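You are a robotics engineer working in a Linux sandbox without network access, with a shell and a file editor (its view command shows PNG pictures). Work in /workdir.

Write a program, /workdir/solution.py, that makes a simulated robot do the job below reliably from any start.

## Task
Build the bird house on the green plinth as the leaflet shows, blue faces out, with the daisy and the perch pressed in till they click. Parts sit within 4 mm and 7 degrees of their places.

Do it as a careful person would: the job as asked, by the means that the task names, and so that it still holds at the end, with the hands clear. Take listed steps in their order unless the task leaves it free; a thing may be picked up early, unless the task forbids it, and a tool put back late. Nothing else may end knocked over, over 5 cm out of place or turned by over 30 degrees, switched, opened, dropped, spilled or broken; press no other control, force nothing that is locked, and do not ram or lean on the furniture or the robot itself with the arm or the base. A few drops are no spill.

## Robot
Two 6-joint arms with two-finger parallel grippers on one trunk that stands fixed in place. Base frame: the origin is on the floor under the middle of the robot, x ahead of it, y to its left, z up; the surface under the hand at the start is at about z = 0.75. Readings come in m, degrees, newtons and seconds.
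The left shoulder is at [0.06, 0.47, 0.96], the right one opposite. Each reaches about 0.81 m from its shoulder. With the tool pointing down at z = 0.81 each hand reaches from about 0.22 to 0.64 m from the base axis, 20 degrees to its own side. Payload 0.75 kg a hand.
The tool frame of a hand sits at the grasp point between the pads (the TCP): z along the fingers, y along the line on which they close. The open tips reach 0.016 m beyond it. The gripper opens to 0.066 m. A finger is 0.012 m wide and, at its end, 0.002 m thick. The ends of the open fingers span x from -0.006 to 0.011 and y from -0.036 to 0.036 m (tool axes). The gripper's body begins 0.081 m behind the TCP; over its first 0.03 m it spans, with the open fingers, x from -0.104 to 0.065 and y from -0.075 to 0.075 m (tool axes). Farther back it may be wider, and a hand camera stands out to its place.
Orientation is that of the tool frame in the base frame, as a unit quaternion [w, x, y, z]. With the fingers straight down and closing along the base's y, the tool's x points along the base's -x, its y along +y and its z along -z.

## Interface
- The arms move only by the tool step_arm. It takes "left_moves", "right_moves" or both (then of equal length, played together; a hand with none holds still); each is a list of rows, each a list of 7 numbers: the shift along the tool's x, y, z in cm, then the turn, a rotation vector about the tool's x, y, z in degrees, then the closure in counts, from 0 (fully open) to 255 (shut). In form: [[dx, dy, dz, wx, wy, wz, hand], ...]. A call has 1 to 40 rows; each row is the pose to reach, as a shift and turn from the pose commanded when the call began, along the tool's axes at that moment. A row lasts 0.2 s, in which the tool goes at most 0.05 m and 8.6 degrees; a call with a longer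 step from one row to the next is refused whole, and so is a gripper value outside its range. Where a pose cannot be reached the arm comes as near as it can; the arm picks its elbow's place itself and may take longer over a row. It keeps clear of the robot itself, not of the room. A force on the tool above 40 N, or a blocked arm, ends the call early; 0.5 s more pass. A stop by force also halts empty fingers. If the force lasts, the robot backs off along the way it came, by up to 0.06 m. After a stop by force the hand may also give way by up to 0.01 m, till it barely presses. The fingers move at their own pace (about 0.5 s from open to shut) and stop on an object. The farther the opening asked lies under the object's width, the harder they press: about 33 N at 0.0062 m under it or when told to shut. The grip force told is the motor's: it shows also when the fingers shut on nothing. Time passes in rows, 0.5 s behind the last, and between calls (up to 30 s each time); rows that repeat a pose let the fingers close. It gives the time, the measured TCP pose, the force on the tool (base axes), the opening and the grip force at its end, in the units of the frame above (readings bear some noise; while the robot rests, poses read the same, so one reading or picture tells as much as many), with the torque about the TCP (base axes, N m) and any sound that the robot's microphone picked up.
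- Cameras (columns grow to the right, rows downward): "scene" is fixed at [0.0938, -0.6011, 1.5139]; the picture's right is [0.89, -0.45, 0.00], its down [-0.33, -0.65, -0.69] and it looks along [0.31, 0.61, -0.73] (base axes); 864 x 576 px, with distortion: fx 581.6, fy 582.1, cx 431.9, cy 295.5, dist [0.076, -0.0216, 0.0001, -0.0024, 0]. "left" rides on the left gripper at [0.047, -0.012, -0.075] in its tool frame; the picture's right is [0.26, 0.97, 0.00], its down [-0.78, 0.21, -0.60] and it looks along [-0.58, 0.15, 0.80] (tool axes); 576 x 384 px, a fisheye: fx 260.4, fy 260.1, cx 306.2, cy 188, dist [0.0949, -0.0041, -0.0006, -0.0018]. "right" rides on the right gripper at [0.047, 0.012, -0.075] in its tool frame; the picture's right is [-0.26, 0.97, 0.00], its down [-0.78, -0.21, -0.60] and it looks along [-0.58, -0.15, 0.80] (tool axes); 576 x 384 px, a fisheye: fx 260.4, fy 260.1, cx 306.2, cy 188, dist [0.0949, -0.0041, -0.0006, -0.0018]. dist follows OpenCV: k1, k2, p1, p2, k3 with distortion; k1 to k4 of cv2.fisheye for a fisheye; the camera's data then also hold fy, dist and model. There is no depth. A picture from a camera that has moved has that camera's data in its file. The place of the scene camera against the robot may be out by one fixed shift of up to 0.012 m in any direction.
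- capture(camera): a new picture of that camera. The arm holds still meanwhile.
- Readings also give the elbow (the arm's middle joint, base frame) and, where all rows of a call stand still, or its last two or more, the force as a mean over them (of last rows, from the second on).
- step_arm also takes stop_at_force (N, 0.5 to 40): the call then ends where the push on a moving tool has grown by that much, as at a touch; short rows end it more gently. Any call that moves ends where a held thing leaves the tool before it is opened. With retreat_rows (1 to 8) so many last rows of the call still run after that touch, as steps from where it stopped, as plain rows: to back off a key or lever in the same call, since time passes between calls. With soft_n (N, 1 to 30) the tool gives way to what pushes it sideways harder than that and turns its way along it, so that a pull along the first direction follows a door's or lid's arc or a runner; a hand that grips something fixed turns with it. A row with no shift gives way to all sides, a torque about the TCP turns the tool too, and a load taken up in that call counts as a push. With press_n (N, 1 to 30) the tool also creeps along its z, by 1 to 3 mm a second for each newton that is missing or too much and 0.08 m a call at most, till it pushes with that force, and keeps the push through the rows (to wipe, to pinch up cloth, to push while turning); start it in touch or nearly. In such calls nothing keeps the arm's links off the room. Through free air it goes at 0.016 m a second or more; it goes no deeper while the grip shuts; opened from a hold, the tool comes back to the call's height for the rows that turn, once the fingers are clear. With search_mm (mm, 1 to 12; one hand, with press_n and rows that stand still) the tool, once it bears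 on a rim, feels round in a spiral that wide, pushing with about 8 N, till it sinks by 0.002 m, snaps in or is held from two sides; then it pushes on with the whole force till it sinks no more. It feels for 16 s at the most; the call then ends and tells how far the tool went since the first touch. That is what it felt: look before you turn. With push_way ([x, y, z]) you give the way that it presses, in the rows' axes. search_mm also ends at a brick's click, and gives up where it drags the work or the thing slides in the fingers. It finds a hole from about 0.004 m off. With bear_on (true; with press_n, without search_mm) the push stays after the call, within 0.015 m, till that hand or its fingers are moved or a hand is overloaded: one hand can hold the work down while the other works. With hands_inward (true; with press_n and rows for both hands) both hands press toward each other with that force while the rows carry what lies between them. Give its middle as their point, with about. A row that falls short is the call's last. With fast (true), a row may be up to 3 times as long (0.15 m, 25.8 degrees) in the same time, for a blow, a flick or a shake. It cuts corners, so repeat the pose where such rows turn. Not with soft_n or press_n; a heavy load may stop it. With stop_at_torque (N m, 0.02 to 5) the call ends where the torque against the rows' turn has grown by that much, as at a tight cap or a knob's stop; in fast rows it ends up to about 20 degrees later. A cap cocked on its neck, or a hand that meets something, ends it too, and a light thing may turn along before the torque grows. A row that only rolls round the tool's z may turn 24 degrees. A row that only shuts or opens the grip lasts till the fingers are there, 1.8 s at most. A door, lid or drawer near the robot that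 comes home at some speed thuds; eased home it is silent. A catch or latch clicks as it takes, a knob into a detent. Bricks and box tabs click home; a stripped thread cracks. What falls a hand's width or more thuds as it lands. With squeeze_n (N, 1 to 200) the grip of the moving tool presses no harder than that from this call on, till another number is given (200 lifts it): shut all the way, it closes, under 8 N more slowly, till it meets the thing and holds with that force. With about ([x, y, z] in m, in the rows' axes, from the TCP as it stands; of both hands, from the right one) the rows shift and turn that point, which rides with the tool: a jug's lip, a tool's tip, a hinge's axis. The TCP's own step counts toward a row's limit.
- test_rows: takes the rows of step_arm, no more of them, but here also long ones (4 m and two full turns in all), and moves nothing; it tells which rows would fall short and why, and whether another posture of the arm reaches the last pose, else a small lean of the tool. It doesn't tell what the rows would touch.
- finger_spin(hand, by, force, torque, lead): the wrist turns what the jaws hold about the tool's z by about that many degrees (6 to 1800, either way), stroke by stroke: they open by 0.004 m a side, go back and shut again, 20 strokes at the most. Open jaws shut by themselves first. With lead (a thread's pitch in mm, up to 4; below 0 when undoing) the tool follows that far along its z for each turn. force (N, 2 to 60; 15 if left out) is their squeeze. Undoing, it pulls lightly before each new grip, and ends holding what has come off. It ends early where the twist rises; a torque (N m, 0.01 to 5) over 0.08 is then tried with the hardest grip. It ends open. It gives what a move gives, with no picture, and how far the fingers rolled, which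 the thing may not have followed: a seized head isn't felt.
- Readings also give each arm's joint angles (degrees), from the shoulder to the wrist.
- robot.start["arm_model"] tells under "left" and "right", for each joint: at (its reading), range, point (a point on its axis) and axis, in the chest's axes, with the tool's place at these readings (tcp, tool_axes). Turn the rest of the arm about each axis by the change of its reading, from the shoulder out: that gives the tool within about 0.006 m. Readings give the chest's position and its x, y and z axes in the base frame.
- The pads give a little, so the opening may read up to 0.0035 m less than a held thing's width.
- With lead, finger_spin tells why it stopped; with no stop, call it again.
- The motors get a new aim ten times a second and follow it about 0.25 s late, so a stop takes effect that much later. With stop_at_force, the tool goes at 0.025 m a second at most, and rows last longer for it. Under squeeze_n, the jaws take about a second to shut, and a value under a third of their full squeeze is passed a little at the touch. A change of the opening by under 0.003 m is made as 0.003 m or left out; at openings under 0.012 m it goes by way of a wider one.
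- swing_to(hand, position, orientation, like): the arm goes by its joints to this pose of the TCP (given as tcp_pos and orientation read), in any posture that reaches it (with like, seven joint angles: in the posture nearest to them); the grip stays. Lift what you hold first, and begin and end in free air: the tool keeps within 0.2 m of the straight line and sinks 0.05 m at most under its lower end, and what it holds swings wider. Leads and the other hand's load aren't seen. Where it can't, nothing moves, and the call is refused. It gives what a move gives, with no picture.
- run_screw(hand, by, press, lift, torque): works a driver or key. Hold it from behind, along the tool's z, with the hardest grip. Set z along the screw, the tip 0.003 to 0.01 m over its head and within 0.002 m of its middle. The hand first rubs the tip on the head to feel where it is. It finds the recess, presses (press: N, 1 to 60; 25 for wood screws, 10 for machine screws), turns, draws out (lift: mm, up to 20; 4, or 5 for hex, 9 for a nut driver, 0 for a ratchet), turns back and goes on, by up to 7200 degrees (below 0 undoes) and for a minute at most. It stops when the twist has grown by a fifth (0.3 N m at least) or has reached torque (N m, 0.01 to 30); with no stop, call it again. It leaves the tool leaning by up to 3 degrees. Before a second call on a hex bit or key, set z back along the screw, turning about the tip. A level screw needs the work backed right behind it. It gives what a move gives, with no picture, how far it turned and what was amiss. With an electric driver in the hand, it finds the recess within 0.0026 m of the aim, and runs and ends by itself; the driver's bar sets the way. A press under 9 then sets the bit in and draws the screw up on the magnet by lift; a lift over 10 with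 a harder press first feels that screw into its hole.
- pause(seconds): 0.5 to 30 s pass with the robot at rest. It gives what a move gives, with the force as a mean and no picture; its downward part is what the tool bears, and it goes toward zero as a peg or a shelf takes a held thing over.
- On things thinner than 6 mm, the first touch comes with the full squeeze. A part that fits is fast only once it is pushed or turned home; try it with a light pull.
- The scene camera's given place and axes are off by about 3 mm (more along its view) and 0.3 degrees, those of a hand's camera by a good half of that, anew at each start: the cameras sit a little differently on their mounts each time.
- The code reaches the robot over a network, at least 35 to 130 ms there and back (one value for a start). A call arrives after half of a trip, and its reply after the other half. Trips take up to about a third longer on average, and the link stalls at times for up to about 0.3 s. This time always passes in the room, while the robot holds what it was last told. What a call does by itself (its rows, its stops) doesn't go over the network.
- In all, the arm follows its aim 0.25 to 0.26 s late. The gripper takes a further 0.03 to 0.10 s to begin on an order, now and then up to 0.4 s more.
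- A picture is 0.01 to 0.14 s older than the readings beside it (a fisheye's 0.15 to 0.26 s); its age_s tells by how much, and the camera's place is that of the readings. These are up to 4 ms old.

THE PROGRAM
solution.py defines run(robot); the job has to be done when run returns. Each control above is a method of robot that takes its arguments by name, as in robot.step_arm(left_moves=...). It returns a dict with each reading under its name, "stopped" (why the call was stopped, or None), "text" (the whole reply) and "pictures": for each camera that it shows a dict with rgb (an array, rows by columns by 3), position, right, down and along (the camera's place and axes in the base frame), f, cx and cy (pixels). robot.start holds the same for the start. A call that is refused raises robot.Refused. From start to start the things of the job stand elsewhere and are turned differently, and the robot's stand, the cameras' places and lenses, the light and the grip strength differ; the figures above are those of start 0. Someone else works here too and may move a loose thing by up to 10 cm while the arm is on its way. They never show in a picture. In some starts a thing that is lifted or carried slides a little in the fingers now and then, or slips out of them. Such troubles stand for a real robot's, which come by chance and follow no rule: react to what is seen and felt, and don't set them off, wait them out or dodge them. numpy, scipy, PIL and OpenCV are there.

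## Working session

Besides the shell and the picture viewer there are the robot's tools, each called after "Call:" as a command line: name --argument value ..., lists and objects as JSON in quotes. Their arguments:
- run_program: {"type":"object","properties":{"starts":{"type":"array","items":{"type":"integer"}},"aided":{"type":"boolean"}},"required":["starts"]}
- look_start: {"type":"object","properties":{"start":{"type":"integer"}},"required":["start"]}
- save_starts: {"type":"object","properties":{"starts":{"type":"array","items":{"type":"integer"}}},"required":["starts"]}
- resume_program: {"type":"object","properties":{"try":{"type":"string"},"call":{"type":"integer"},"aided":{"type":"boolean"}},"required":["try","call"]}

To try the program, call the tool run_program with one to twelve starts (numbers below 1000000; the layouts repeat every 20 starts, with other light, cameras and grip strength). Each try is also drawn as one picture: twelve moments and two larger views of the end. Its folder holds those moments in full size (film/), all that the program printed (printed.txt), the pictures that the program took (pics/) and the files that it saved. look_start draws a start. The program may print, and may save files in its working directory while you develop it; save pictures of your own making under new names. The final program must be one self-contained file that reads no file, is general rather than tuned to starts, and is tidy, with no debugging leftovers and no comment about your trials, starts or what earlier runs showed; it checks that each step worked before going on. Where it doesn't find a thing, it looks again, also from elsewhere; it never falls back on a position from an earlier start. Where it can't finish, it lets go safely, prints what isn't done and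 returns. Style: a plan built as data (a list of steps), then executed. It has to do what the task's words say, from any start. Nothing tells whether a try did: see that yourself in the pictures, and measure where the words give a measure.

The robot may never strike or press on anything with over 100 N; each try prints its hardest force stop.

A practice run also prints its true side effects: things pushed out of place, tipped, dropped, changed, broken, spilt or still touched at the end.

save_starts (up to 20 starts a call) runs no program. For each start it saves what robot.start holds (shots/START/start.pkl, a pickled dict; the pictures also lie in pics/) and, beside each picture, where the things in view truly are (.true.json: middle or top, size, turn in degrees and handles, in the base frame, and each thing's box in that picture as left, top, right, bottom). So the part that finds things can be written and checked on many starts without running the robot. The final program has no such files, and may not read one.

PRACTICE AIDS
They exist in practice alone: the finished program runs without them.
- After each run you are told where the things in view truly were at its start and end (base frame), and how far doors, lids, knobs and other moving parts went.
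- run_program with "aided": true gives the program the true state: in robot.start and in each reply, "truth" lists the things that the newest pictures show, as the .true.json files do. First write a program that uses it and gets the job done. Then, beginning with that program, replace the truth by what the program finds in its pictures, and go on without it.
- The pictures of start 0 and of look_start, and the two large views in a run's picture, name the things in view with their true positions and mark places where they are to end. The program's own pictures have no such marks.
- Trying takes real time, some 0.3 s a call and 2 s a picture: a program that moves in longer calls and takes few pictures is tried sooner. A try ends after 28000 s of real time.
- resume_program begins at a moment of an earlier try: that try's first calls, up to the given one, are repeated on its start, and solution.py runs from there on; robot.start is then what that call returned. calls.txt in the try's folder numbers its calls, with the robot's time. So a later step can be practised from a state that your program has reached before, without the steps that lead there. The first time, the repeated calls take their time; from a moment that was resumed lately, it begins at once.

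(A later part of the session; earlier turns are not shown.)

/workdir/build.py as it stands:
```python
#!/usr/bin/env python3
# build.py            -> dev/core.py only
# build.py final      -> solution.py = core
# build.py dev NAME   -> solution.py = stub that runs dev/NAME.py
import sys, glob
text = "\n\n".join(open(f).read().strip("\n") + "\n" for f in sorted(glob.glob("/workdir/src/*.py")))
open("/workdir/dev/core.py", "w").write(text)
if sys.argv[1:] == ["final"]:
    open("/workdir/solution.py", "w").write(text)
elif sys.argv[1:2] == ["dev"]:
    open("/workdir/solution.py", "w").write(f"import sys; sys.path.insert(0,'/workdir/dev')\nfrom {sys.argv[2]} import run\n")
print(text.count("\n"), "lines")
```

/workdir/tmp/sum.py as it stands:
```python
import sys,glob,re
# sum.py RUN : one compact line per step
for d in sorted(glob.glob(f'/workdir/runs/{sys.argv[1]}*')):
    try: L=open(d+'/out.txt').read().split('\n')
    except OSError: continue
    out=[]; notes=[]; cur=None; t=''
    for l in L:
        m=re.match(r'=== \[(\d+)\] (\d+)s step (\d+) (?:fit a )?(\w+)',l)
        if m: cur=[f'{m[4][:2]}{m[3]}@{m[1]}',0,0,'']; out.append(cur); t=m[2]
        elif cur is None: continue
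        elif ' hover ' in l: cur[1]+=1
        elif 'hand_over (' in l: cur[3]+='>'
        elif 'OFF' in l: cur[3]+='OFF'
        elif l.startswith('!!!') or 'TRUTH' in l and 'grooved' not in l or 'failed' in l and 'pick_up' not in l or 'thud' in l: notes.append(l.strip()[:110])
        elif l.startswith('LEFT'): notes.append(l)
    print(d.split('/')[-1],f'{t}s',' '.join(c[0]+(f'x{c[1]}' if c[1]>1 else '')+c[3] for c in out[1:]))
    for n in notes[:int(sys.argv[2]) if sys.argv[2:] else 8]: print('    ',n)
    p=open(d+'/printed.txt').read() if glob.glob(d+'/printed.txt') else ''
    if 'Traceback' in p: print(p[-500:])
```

Call:
run_program --starts '[5,7,8,9]' --aided true

```text
start 5: the program ran to its end; ended at 1699 s after 930 calls; force stops 0; side effects: none; picture: runs/041_start5/film.png
truly, at the start (base frame, m): bird house plinth middle [0.406, 0.062, 0.763], turned -96.0 degrees; grooved post middle [0.368, 0.321, 0.82], turned -91.0 degrees; grooved post middle [0.448, 0.32, 0.82], turned -1.0 degrees; grooved post middle [0.367, 0.256, 0.82], turned -91.0 degrees; grooved post middle [0.447, 0.255, 0.82], turned 179.0 degrees; side wall middle [0.337, 0.441, 0.81], turned -91.0 degrees; side wall middle [0.385, 0.441, 0.81], turned -91.0 degrees; drilled gable middle [0.437, 0.44, 0.841], turned -91.0 degrees; plain gable middle [0.482, 0.44, 0.841], turned -91.0 degrees; picket fence middle [0.418, -0.333, 0.792], turned -86.0 degrees; picket fence middle [0.471, -0.329, 0.792], turned -86.0 degrees; pitched roof middle [0.421, -0.172, 0.809], turned -86.0 degrees; daisy ring middle [0.342, -0.291, 0.767], turned -86.0 degrees; perch peg middle [0.393, -0.387, 0.764], turned -25.0 degrees; parts board middle [0.406, -0.233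, 0.761], turned -86.0 degrees; parts board middle [0.408, 0.36, 0.765], turned -91.0 degrees
truly, at the end (base frame, m): bird house plinth middle [0.375, 0.074, 0.763], turned -18.0 degrees; grooved post middle [0.411, 0.025, 0.814], turned 71.0 degrees; grooved post middle [0.442, 0.121, 0.813], turned 162.0 degrees; grooved post middle [0.316, 0.056, 0.813], turned -17.0 degrees; grooved post middle [0.347, 0.152, 0.813], turned -108.0 degrees; drilled gable middle [0.364, 0.041, 0.854], turned -19.0 degrees; plain gable middle [0.395, 0.136, 0.854], turned 162.0 degrees; picket fence middle [0.3, 0.024, 0.785], turned -18.0 degrees; picket fence middle [0.406, -0.011, 0.785], turned -18.0 degrees; pitched roof middle [0.379, 0.087, 0.909], turned -18.0 degrees; daisy ring middle [0.362, 0.035, 0.847], turned 161.0 degrees; perch peg middle [0.357, 0.02, 0.802], turned -19.0 degrees; art brush middle [0.29, -0.54, 0.755], turned -90.0 degrees; gel swatch tile middle [0.39, -0.45, 0.751], turned -90.0 degrees; gel swatch tile middle [0.39, -0.54, 0.751], turned -90.0 degrees; parts board middle [0.408, 0.36, 0.765], turned -91.0 degrees
truly, parts that move: thirty second key slides from 0 (shut) to 2 (open) mm: -0 at the start, -0 to -0 on the way, -0 at the end; sixty second key slides from 0 (shut) to 2 (open) mm: -0 at the start, -0 to -0 on the way, -0 at the end
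turn the plinth: the plinth is not where it was
left []

start 7: the program ran to its end; ended at 1835 s after 1005 calls; force stops 0; side effects: none; picture: runs/041_start7/film.png
truly, at the start (base frame, m): bird house plinth middle [0.442, 0.062, 0.763], turned -88.0 degrees; grooved post middle [0.352, 0.318, 0.82], turned -89.0 degrees; grooved post middle [0.432, 0.319, 0.82], turned 1.0 degrees; grooved post middle [0.352, 0.253, 0.82], turned -89.0 degrees; grooved post middle [0.432, 0.254, 0.82], turned -179.0 degrees; side wall middle [0.318, 0.438, 0.81], turned -89.0 degrees; side wall middle [0.366, 0.438, 0.81], turned -89.0 degrees; drilled gable middle [0.418, 0.439, 0.841], turned -89.0 degrees; plain gable middle [0.464, 0.439, 0.841], turned -89.0 degrees; picket fence middle [0.42, -0.323, 0.792], turned -91.0 degrees; picket fence middle [0.473, -0.324, 0.792], turned -91.0 degrees; pitched roof middle [0.438, -0.163, 0.809], turned -91.0 degrees; daisy ring middle [0.348, -0.274, 0.767], turned -91.0 degrees; perch peg middle [0.507, -0.284, 0.767], turned 147.0 degrees; parts board middle [0.417, -0.223, 0.761], turned -91.0 degrees; leaflet middle [0.65, -0.19, 0.883], turned -90.0 degrees
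truly, at the end (base frame, m): bird house plinth middle [0.372, 0.085, 0.763], turned -16.0 degrees; grooved post middle [0.411, 0.038, 0.813], turned 75.0 degrees; grooved post middle [0.437, 0.134, 0.813], turned 164.0 degrees; grooved post middle [0.314, 0.065, 0.813], turned -16.0 degrees; grooved post middle [0.341, 0.161, 0.813], turned -105.0 degrees; drilled gable middle [0.362, 0.051, 0.854], turned -16.0 degrees; plain gable middle [0.39, 0.148, 0.854], turned 164.0 degrees; picket fence middle [0.298, 0.032, 0.785], turned -16.0 degrees; picket fence middle [0.407, 0.001, 0.785], turned -16.0 degrees; pitched roof middle [0.376, 0.1, 0.908], turned -16.0 degrees; daisy ring middle [0.361, 0.044, 0.847], turned 164.0 degrees; perch peg middle [0.356, 0.029, 0.802], turned 166.0 degrees; art brush middle [0.29, -0.54, 0.755], turned -90.0 degrees; gel swatch tile middle [0.39, -0.45, 0.751], turned -90.0 degrees; parts board middle [0.391, 0.359, 0.765], turned -89.0 degrees; gel swatch tile middle [0.39, -0.54, 0.751], turned -90.0 degrees
truly, parts that move: thirty second key slides from 0 (shut) to 2 (open) mm: -0 at the start, -0 to -0 on the way, -0 at the end; sixty second key slides from 0 (shut) to 2 (open) mm: -0 at the start, -0 to -0 on the way, -0 at the end
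fit a perch to the drilled gable: the right hand finds no place to hold the house
fit a perch to the drilled gable: the left arm has no clear way
left []

start 8: the program crashed; ended at 440 s after 164 calls; force stops 0; side effects: none; picture: runs/041_start8/film.png
truly, at the start (base frame, m): bird house plinth middle [0.377, 0.002, 0.763], turned -93.0 degrees; grooved post middle [0.291, 0.27, 0.82], turned -94.0 degrees; grooved post middle [0.37, 0.264, 0.82], turned -4.0 degrees; grooved post middle [0.286, 0.205, 0.82], turned -94.0 degrees; grooved post middle [0.366, 0.199, 0.82], turned 176.0 degrees; side wall middle [0.267, 0.392, 0.81], turned -94.0 degrees; side wall middle [0.315, 0.388, 0.81], turned -94.0 degrees; drilled gable middle [0.367, 0.385, 0.841], turned -94.0 degrees; plain gable middle [0.412, 0.381, 0.841], turned -94.0 degrees; picket fence middle [0.364, -0.372, 0.792], turned -86.0 degrees; picket fence middle [0.417, -0.368, 0.792], turned -86.0 degrees; pitched roof middle [0.369, -0.211, 0.809], turned -86.0 degrees; daisy ring middle [0.288, -0.328, 0.767], turned -86.0 degrees; perch peg middle [0.294, -0.396, 0.79], turned -86.0 degrees; parts board middle [0.353, -0.272, 0.761], turned -86.0 degrees; leaflet middle [0.597, -0.232, 0.883], turned -86.0 degrees
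truly, at the end (base frame, m): bird house plinth middle [0.377, 0.002, 0.763], turned -93.0 degrees; grooved post middle [0.291, 0.27, 0.82], turned -94.0 degrees; grooved post middle [0.37, 0.264, 0.82], turned -4.0 degrees; grooved post middle [0.286, 0.205, 0.82], turned -94.0 degrees; grooved post middle [0.366, 0.199, 0.82], turned 176.0 degrees; side wall middle [0.267, 0.392, 0.81], turned -94.0 degrees; side wall middle [0.315, 0.388, 0.81], turned -94.0 degrees; drilled gable middle [0.367, 0.385, 0.841], turned -94.0 degrees; plain gable middle [0.412, 0.381, 0.841], turned -94.0 degrees; picket fence middle [0.364, -0.372, 0.792], turned -86.0 degrees; picket fence middle [0.417, -0.368, 0.792], turned -86.0 degrees; pitched roof middle [0.369, -0.211, 0.809], turned -86.0 degrees; daisy ring middle [0.288, -0.328, 0.767], turned -86.0 degrees; perch peg middle [0.32, -0.403, 0.773], turned -93.0 degrees; leaflet middle [0.597, -0.232, 0.883], turned -86.0 degrees; parts board middle [0.353, -0.272, 0.761], turned -86.0 degrees
truly, parts that move: thirty second key slides from 0 (shut) to 2 (open) mm: -0 at the start, -0 to -0 on the way, -0 at the end; sixty second key slides from 0 (shut) to 2 (open) mm: -0 at the start, -0 to -0 on the way, -0 at the end
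^^^^^^^
  File "/workdir/dev/core.py", line 1505, in survey
    locate(scene, scene.add(kind), boards[right].middle() - 0.06 * Y, reach, photos[right][-6:])
    ~~~~~~^^^^^^^^^^^^^^^^^^^^^^^^^^^^^^^^^^^^^^^^^^^^^^^^^^^^^^^^^^^^^^^^^^^^^^^^^^^^^^^^^^^^^^
  File "/workdir/dev/core.py", line 1433, in locate
    raise Trouble(f"the {thing.kind} is nowhere to be seen")
core.Trouble: the perch is nowhere to be seen

During handling of the above exception, another exception occurred:

Traceback (most recent call last):
  File "/workdir/dev/full.py", line 6, in run
    def run(robot): say('numpy preloaded',PRE); whole(robot,STATE,STOP_)
                                                ~~~~~^^^^^^^^^^^^^^^^^^^
  File "/workdir/dev/dbg.py", line 203, in whole
    try: execute(sc,done)
         ~~~~~~~^^^^^^^^^
  File "/workdir/dev/core.py", line 2348, in execute
    recover(scene, trouble)
    ~~~~~~~^^^^^^^^^^^^^^^^
  File "/workdir/dev/dbg.py", line 171, in recover
    try: rc(scene,e)
         ~~^^^^^^^^^
  File "/workdir/dev/core.py", line 2226, in recover
    find_again(scene, thing)
    ~~~~~~~~~~^^^^^^^^^^^^^^
  File "/workdir/dev/core.py", line 2198, in find_again
    hunt(scene, thing, thing.middle(), 0.13)
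    ~~~~^^^^^^^^^^^^^^^^^^^^^^^^^^^^^^^^^^^^
  File "/workdir/dev/dbg.py", line 155, in f
    try: r=o(*a,**k)
           ~^^^^^^^^
  File "/workdir/dev/core.py", line 2181, in hunt
    locate(scene, thing, centre, reach, shape=laden)
    ~~~~~~^^^^^^^^^^^^^^^^^^^^^^^^^^^^^^^^^^^^^^^^^^
  File "/workdir/dev/core.py", line 1422, in locate
    photos += look_further(scene, thing, photos, centre, reach)
              ~~~~~~~~~~~~^^^^^^^^^^^^^^^^^^^^^^^^^^^^^^^^^^^^^
  File "/workdir/dev/core.py", line 1412, in look_further
    best = np.argmax(near @ need * scene.dice.uniform(0.7, 1, len(places)))
ValueError: attempt to get argmax of an empty sequence

start 9: the program ran to its end; ended at 1644 s after 917 calls; force stops 0; side effects: none; picture: runs/041_start9/film.png
truly, at the start (base frame, m): bird house plinth middle [0.423, 0.058, 0.763], turned -88.0 degrees; grooved post middle [0.35, 0.297, 0.82], turned -93.0 degrees; grooved post middle [0.43, 0.293, 0.82], turned -3.0 degrees; grooved post middle [0.347, 0.232, 0.82], turned -93.0 degrees; grooved post middle [0.427, 0.228, 0.82], turned 177.0 degrees; side wall middle [0.323, 0.419, 0.81], turned -93.0 degrees; side wall middle [0.371, 0.416, 0.81], turned -93.0 degrees; drilled gable middle [0.423, 0.414, 0.841], turned -93.0 degrees; plain gable middle [0.468, 0.412, 0.841], turned -93.0 degrees; picket fence middle [0.434, -0.322, 0.792], turned -91.0 degrees; picket fence middle [0.486, -0.323, 0.792], turned -91.0 degrees; pitched roof middle [0.451, -0.162, 0.809], turned -91.0 degrees; daisy ring middle [0.361, -0.273, 0.767], turned -91.0 degrees; perch peg middle [0.383, -0.318, 0.767], turned 27.0 degrees; parts board middle [0.43, -0.222, 0.761], turned -91.0 degrees; parts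 board middle [0.392, 0.335, 0.765], turned -93.0 degrees
truly, at the end (base frame, m): bird house plinth middle [0.359, 0.074, 0.763], turned -15.0 degrees; grooved post middle [0.398, 0.027, 0.813], turned 75.0 degrees; grooved post middle [0.424, 0.124, 0.813], turned 165.0 degrees; grooved post middle [0.301, 0.054, 0.813], turned -14.0 degrees; grooved post middle [0.328, 0.15, 0.813], turned -105.0 degrees; side wall middle [0.315, 0.103, 0.823], turned -105.0 degrees; drilled gable middle [0.349, 0.04, 0.854], turned -16.0 degrees; plain gable middle [0.376, 0.137, 0.854], turned 164.0 degrees; picket fence middle [0.286, 0.02, 0.785], turned -15.0 degrees; picket fence middle [0.395, -0.009, 0.785], turned -15.0 degrees; pitched roof middle [0.362, 0.088, 0.909], turned -15.0 degrees; perch peg middle [0.343, 0.019, 0.801], turned 173.0 degrees; art brush middle [0.29, -0.54, 0.755], turned -90.0 degrees; gel swatch tile middle [0.39, -0.45, 0.751], turned -90.0 degrees; gel swatch tile middle [0.39, -0.54, 0.751], turned -90.0 degrees; parts board middle [0.392, 0.335, 0.765], turned -93.0 degrees
truly, parts that move: thirty second key slides from 0 (shut) to 2 (open) mm: -0 at the start, -0 to -0 on the way, -0 at the end; sixty second key slides from 0 (shut) to 2 (open) mm: -0 at the start, -0 to -0 on the way, -0 at the end
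fit a perch to the drilled gable: the right hand finds no place to hold the house
fit a perch to the drilled gable: the drilled gable is not where it was
left []
```

```bash
cd /workdir && wc -l src/* && ls; ls runs 2>/dev/null | tail
```

```text
    34 src/00_head.py
    73 src/10_geometry.py
   258 src/20_shapes.py
   243 src/30_vision.py
    75 src/40_belief.py
   110 src/50_linkage.py
   147 src/60_arm.py
   111 src/65_planning.py
   234 src/70_scene.py
   130 src/72_search.py
    76 src/74_survey.py
   205 src/76_grips.py
    58 src/78_handling.py
    84 src/79_plinth.py
   208 src/80_fitting.py
    83 src/82_pressing.py
    81 src/85_recovery.py
   117 src/90_plan.py
  2327 total
build.py
dev
go.sh
out.sh
pics
runs
shots
solution.py
src
start0
tmp
039_start22
039_start23
039_start24
039_start37
039_start41
040_start2
041_start5
041_start7
041_start8
041_start9
```

```bash
cd /workdir && python3 tmp/sum.py 041 12; cat go.sh; cat dev/full.py
```

```text
041_start5 1684s tu1@88 tu1@107 po2@150 po3@195 po4@241 po5@285 wa6@327 wa7@375 pl8@425 dr9@473x3OFF dr9@572 pe10@631 da11@701 fe12@767 fe13@816x2 ro14@886
     [90] TRUTH bird house plinth [350.  95. 763.] -96.0 0
     !!! [92] 266s the plinth is not where it was
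     LEFT []
041_start7 1978s tu1@85 po2@130 po3@175 po4@222 po5@269 wa6@311 wa7@357 pl8@406 dr9@457 pe10@510x6> pe10@637 pe10@638x3> da11@742 fe12@814x2 wa6@891 fe13@902 ro14@958
     !!! [637] 1249s the right hand finds no place to hold the house
     [638] 1262s hand_over failed: the left arm has no clear way
     !!! [638] 1262s the left arm has no clear way
     LEFT []
041_start8 0s 
     !!! [164] 495s the perch is nowhere to be seen
 * scene.dice.uniform(0.7, 1, len(places)))
    return _wrapfunc(a, 'argmax', axis=axis, out=out, **kwds)
    return bound(*args, **kwds)
ValueError: attempt to get argmax of an empty sequence

041_start9 1750s tu1@97 po2@139 po3@181 po4@224 po5@269 wa6@314 wa7@360 pl8@408 dr9@457 pe10@508> pe10@564x3 pe10@620> da11@690 fe12@757 fe13@807x2 ro14@872
     !!! [564] 1074s the right hand finds no place to hold the house
     !!! [610] 1216s the drilled gable is not where it was
     LEFT []
#!/bin/bash
# go.sh [STOP]  |  go.sh RUNDIRPREFIX CALL [STOP] : whole run from the start / from a saved state, stopping before step STOP
if [ -z "$2" ]; then v="None,${1:-99}"; else v="'$(ls -d /workdir/runs/$1*)/state$2.pkl',${3:-99}"; fi
sed -i "s#^STATE,STOP_=.*#STATE,STOP_=$v#" /workdir/dev/full.py
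cd /workdir && ./build.py dev full && python3 -c "
import sys; sys.path.insert(0,'dev'); import full"
import sys,os
PRE='numpy' in sys.modules
os.environ['OPENBLAS_NUM_THREADS']='1'
from dbg import *
STATE,STOP_=None,99
def run(robot): say('numpy preloaded',PRE); whole(robot,STATE,STOP_)
```

```bash
cd /workdir && ls runs/041_start8 runs/041_start8/film; head -c 3000 runs/041_start8/out.txt; grep -h -i "preloaded\|cpu" runs/041_*/out.txt | head -20
```

```text
runs/041_start8:
calls.txt
film
film.png
follow.pkl
log.pkl
out.txt
pics
printed.txt
solution.py
state0.pkl
state164.pkl

runs/041_start8/film:
00_0s.png
01_21s.png
02_38s.png
03_56s.png
04_78s.png
05_123s.png
06_162s.png
07_209s.png
08_254s.png
09_319s.png
10_386s.png
11_440s.png
numpy preloaded True
=== [0] 0s step 0 find the parts cpu 2
[6] l pic 
[6] search plinth 1s [(10.8, 1, [388.0, 12.0, 756.0])]
[9] l pic plinth:254/0.99
[12] l pic plinth:275/0.99
[15] l pic 
[18] l pic plinth:147/0.94
[22] l pic plinth:87/0.91
[26] r pic plinth:296/0.94
[29] r pic plinth:252/1.00
[32] r pic plinth:230/1.00
[35] r pic 
[38] r pic plinth:109/0.88
[42] r pic plinth:159/0.85
[45] r pic plinth:95/0.84
[48] r pic plinth:32/0.99
[48] search roof 12s [(62.3, 7, [366.0, -214.0, 809.0])]
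[48] search left board 11s [(66.4, 6, [334.0, 304.0, 765.0])]
[48] search right board 12s [(67.9, 8, [349.0, -276.0, 763.0])]
[48] search leaflet 9s [(14.5, 3, [597.0, -237.0, 881.0])]
[48] search lamp 16s [(14.9, 4, [545.0, -580.0, 800.0]), (7.1, 4, [458.0, -579.0, 800.0])]
[48] search daisy 10s [(24.8, 6, [284.0, -332.0, 766.0])]
[51] r pic roof:81/1.00 rightb:231/0.66 fence:78/0.78
[54] r pic rightb:283/0.73 fence:156/0.84 fence:129/0.79
[57] r pic plinth:28/0.91 roof:95/0.83 leftbo:56/0.96 post:26/0.90 rightb:266/0.85 fence:167/0.88 fence:143/0.77
[57] search daisy 3s [(22.6, 3, [284.0, -331.0, 768.0])]
[57] search perch 12s [(9.6, 4, [505.0, -359.0, 762.0]), (8.7, 3, [502.0, -322.0, 763.0]), (8.3, 4, [500.0, -282.0, 765.0])]
[60] r pic roof:35/0.99 rightb:51/0.70
[63] r pic roof:87/0.90 rightb:199/0.71 fence:134/0.83 fence:154/0.87 daisy:47/1.00
[66] r pic plinth:38/1.00 roof:84/0.85 leftbo:35/0.86 post:33/0.75 post:41/0.75 post:38/0.47!0.9 post:46/0.66 drille:21/0.69 plaing:33/0.80 rightb:168/0.59 fence:149/0.83 fence:107/0.89 daisy:41/0.97
[66] search perch 1s [(3.8, 1, [507.0, -378.0, 760.0])]
[69] r pic plinth:20/0.97 roof:269/0.90 rightb:227/0.74 fence:30/0.95 daisy:42/0.99
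[72] r pic roof:34/1.00 rightb:37/0.85
[75] r pic roof:71/0.84 rightb:237/0.76 fence:150/0.91 fence:60/0.89 daisy:46/0.98
[75] search perch 1s []
[78] r pic plinth:40/0.87 roof:309/0.98 rightb:260/0.80 fence:126/0.88 fence:131/0.84 daisy:90/0.97
[81] r pic plinth:123/0.97 roof:346/0.96 rightb:180/0.89 daisy:123/0.95
[81] search perch 15s [(11.0, 5, [506.0, -361.0, 761.0]), (10.9, 2, [500.0, -271.0, 760.0]), (10.1, 3, [501.0, -299.0, 760.0])]
[84] r pic roof:107/0.96 rightb:168/0.84 fence:44/0.82 daisy:105/0.96
[87] r pic roof:45/1.00 rightb:85/0.95
[90] r pic plinth:203/0.98 roof:220/0.89 leftbo:133/0.84 post:22/0.64 post:38/0.71 rightb:257/0.73 fence:25/0.92 fence:114/0.82
[90] search perch 1s [(4.4, 1, [504.0, -284.0, 759.0])]
[93] r pic plinth:183/0.99 roof:232/0.99 leftbo:133/0.89 post:64/0.62 post:31/0.70 post:99/0.69 post:58/0.85 wall:28/0.75 plaing:25/0.93 rightb:52/0.92
[96] r pic plinth:148/0.99 roof:187/1.00 rightb:163/0.82 fence:45/0.66 fence:47/0.73
[96] search perch 12s [(12.1, 3, [502.0, -288.0, 757.0]), (10.8, 5, [502.0, -319.0, 761.0]), (9.7, 4, [504.0, -355.0, 763.0])]
[99] r pic plinth:161/0.99 roof:233/0.99 leftbo:134/0.91 post:45/0.39!0.7 post:19/0.70 post:80/0.80 post:88/0.81 wall:17/0.76 rightb:40/0.90 daisy:27/0.84
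[102] r pic plinth:140/0.96 roof:333/0.numpy preloaded True
=== [0] 0s step 0 find the parts cpu 2
=== [88] 248s step 1 turn the plinth cpu 65
=== [107] 291s step 1 turn the plinth cpu 77
=== [150] 350s step 2 fit a post to the plinth cpu 85
=== [195] 428s step 3 fit a post to the plinth cpu 92
=== [241] 512s step 4 fit a post to the plinth cpu 99
=== [285] 585s step 5 fit a post to the plinth cpu 105
=== [327] 655s step 6 fit a wall to the plinth cpu 111
=== [375] 736s step 7 fit a wall to the plinth cpu 117
=== [425] 819s step 8 fit a plain gable to the plinth cpu 125
=== [473] 900s step 9 fit a drilled gable to the plinth cpu 131
=== [572] 1080s step 9 fit a drilled gable to the plinth cpu 144
=== [631] 1172s step 10 fit a perch to the drilled gable cpu 153
=== [701] 1314s step 11 fit a daisy to the drilled gable cpu 165
=== [767] 1458s step 12 fit a fence to the plinth cpu 175
=== [816] 1553s step 13 fit a fence to the plinth cpu 184
=== [886] 1684s step 14 fit a roof to the plinth cpu 193
numpy preloaded True
=== [0] 0s step 0 find the parts cpu 2
```

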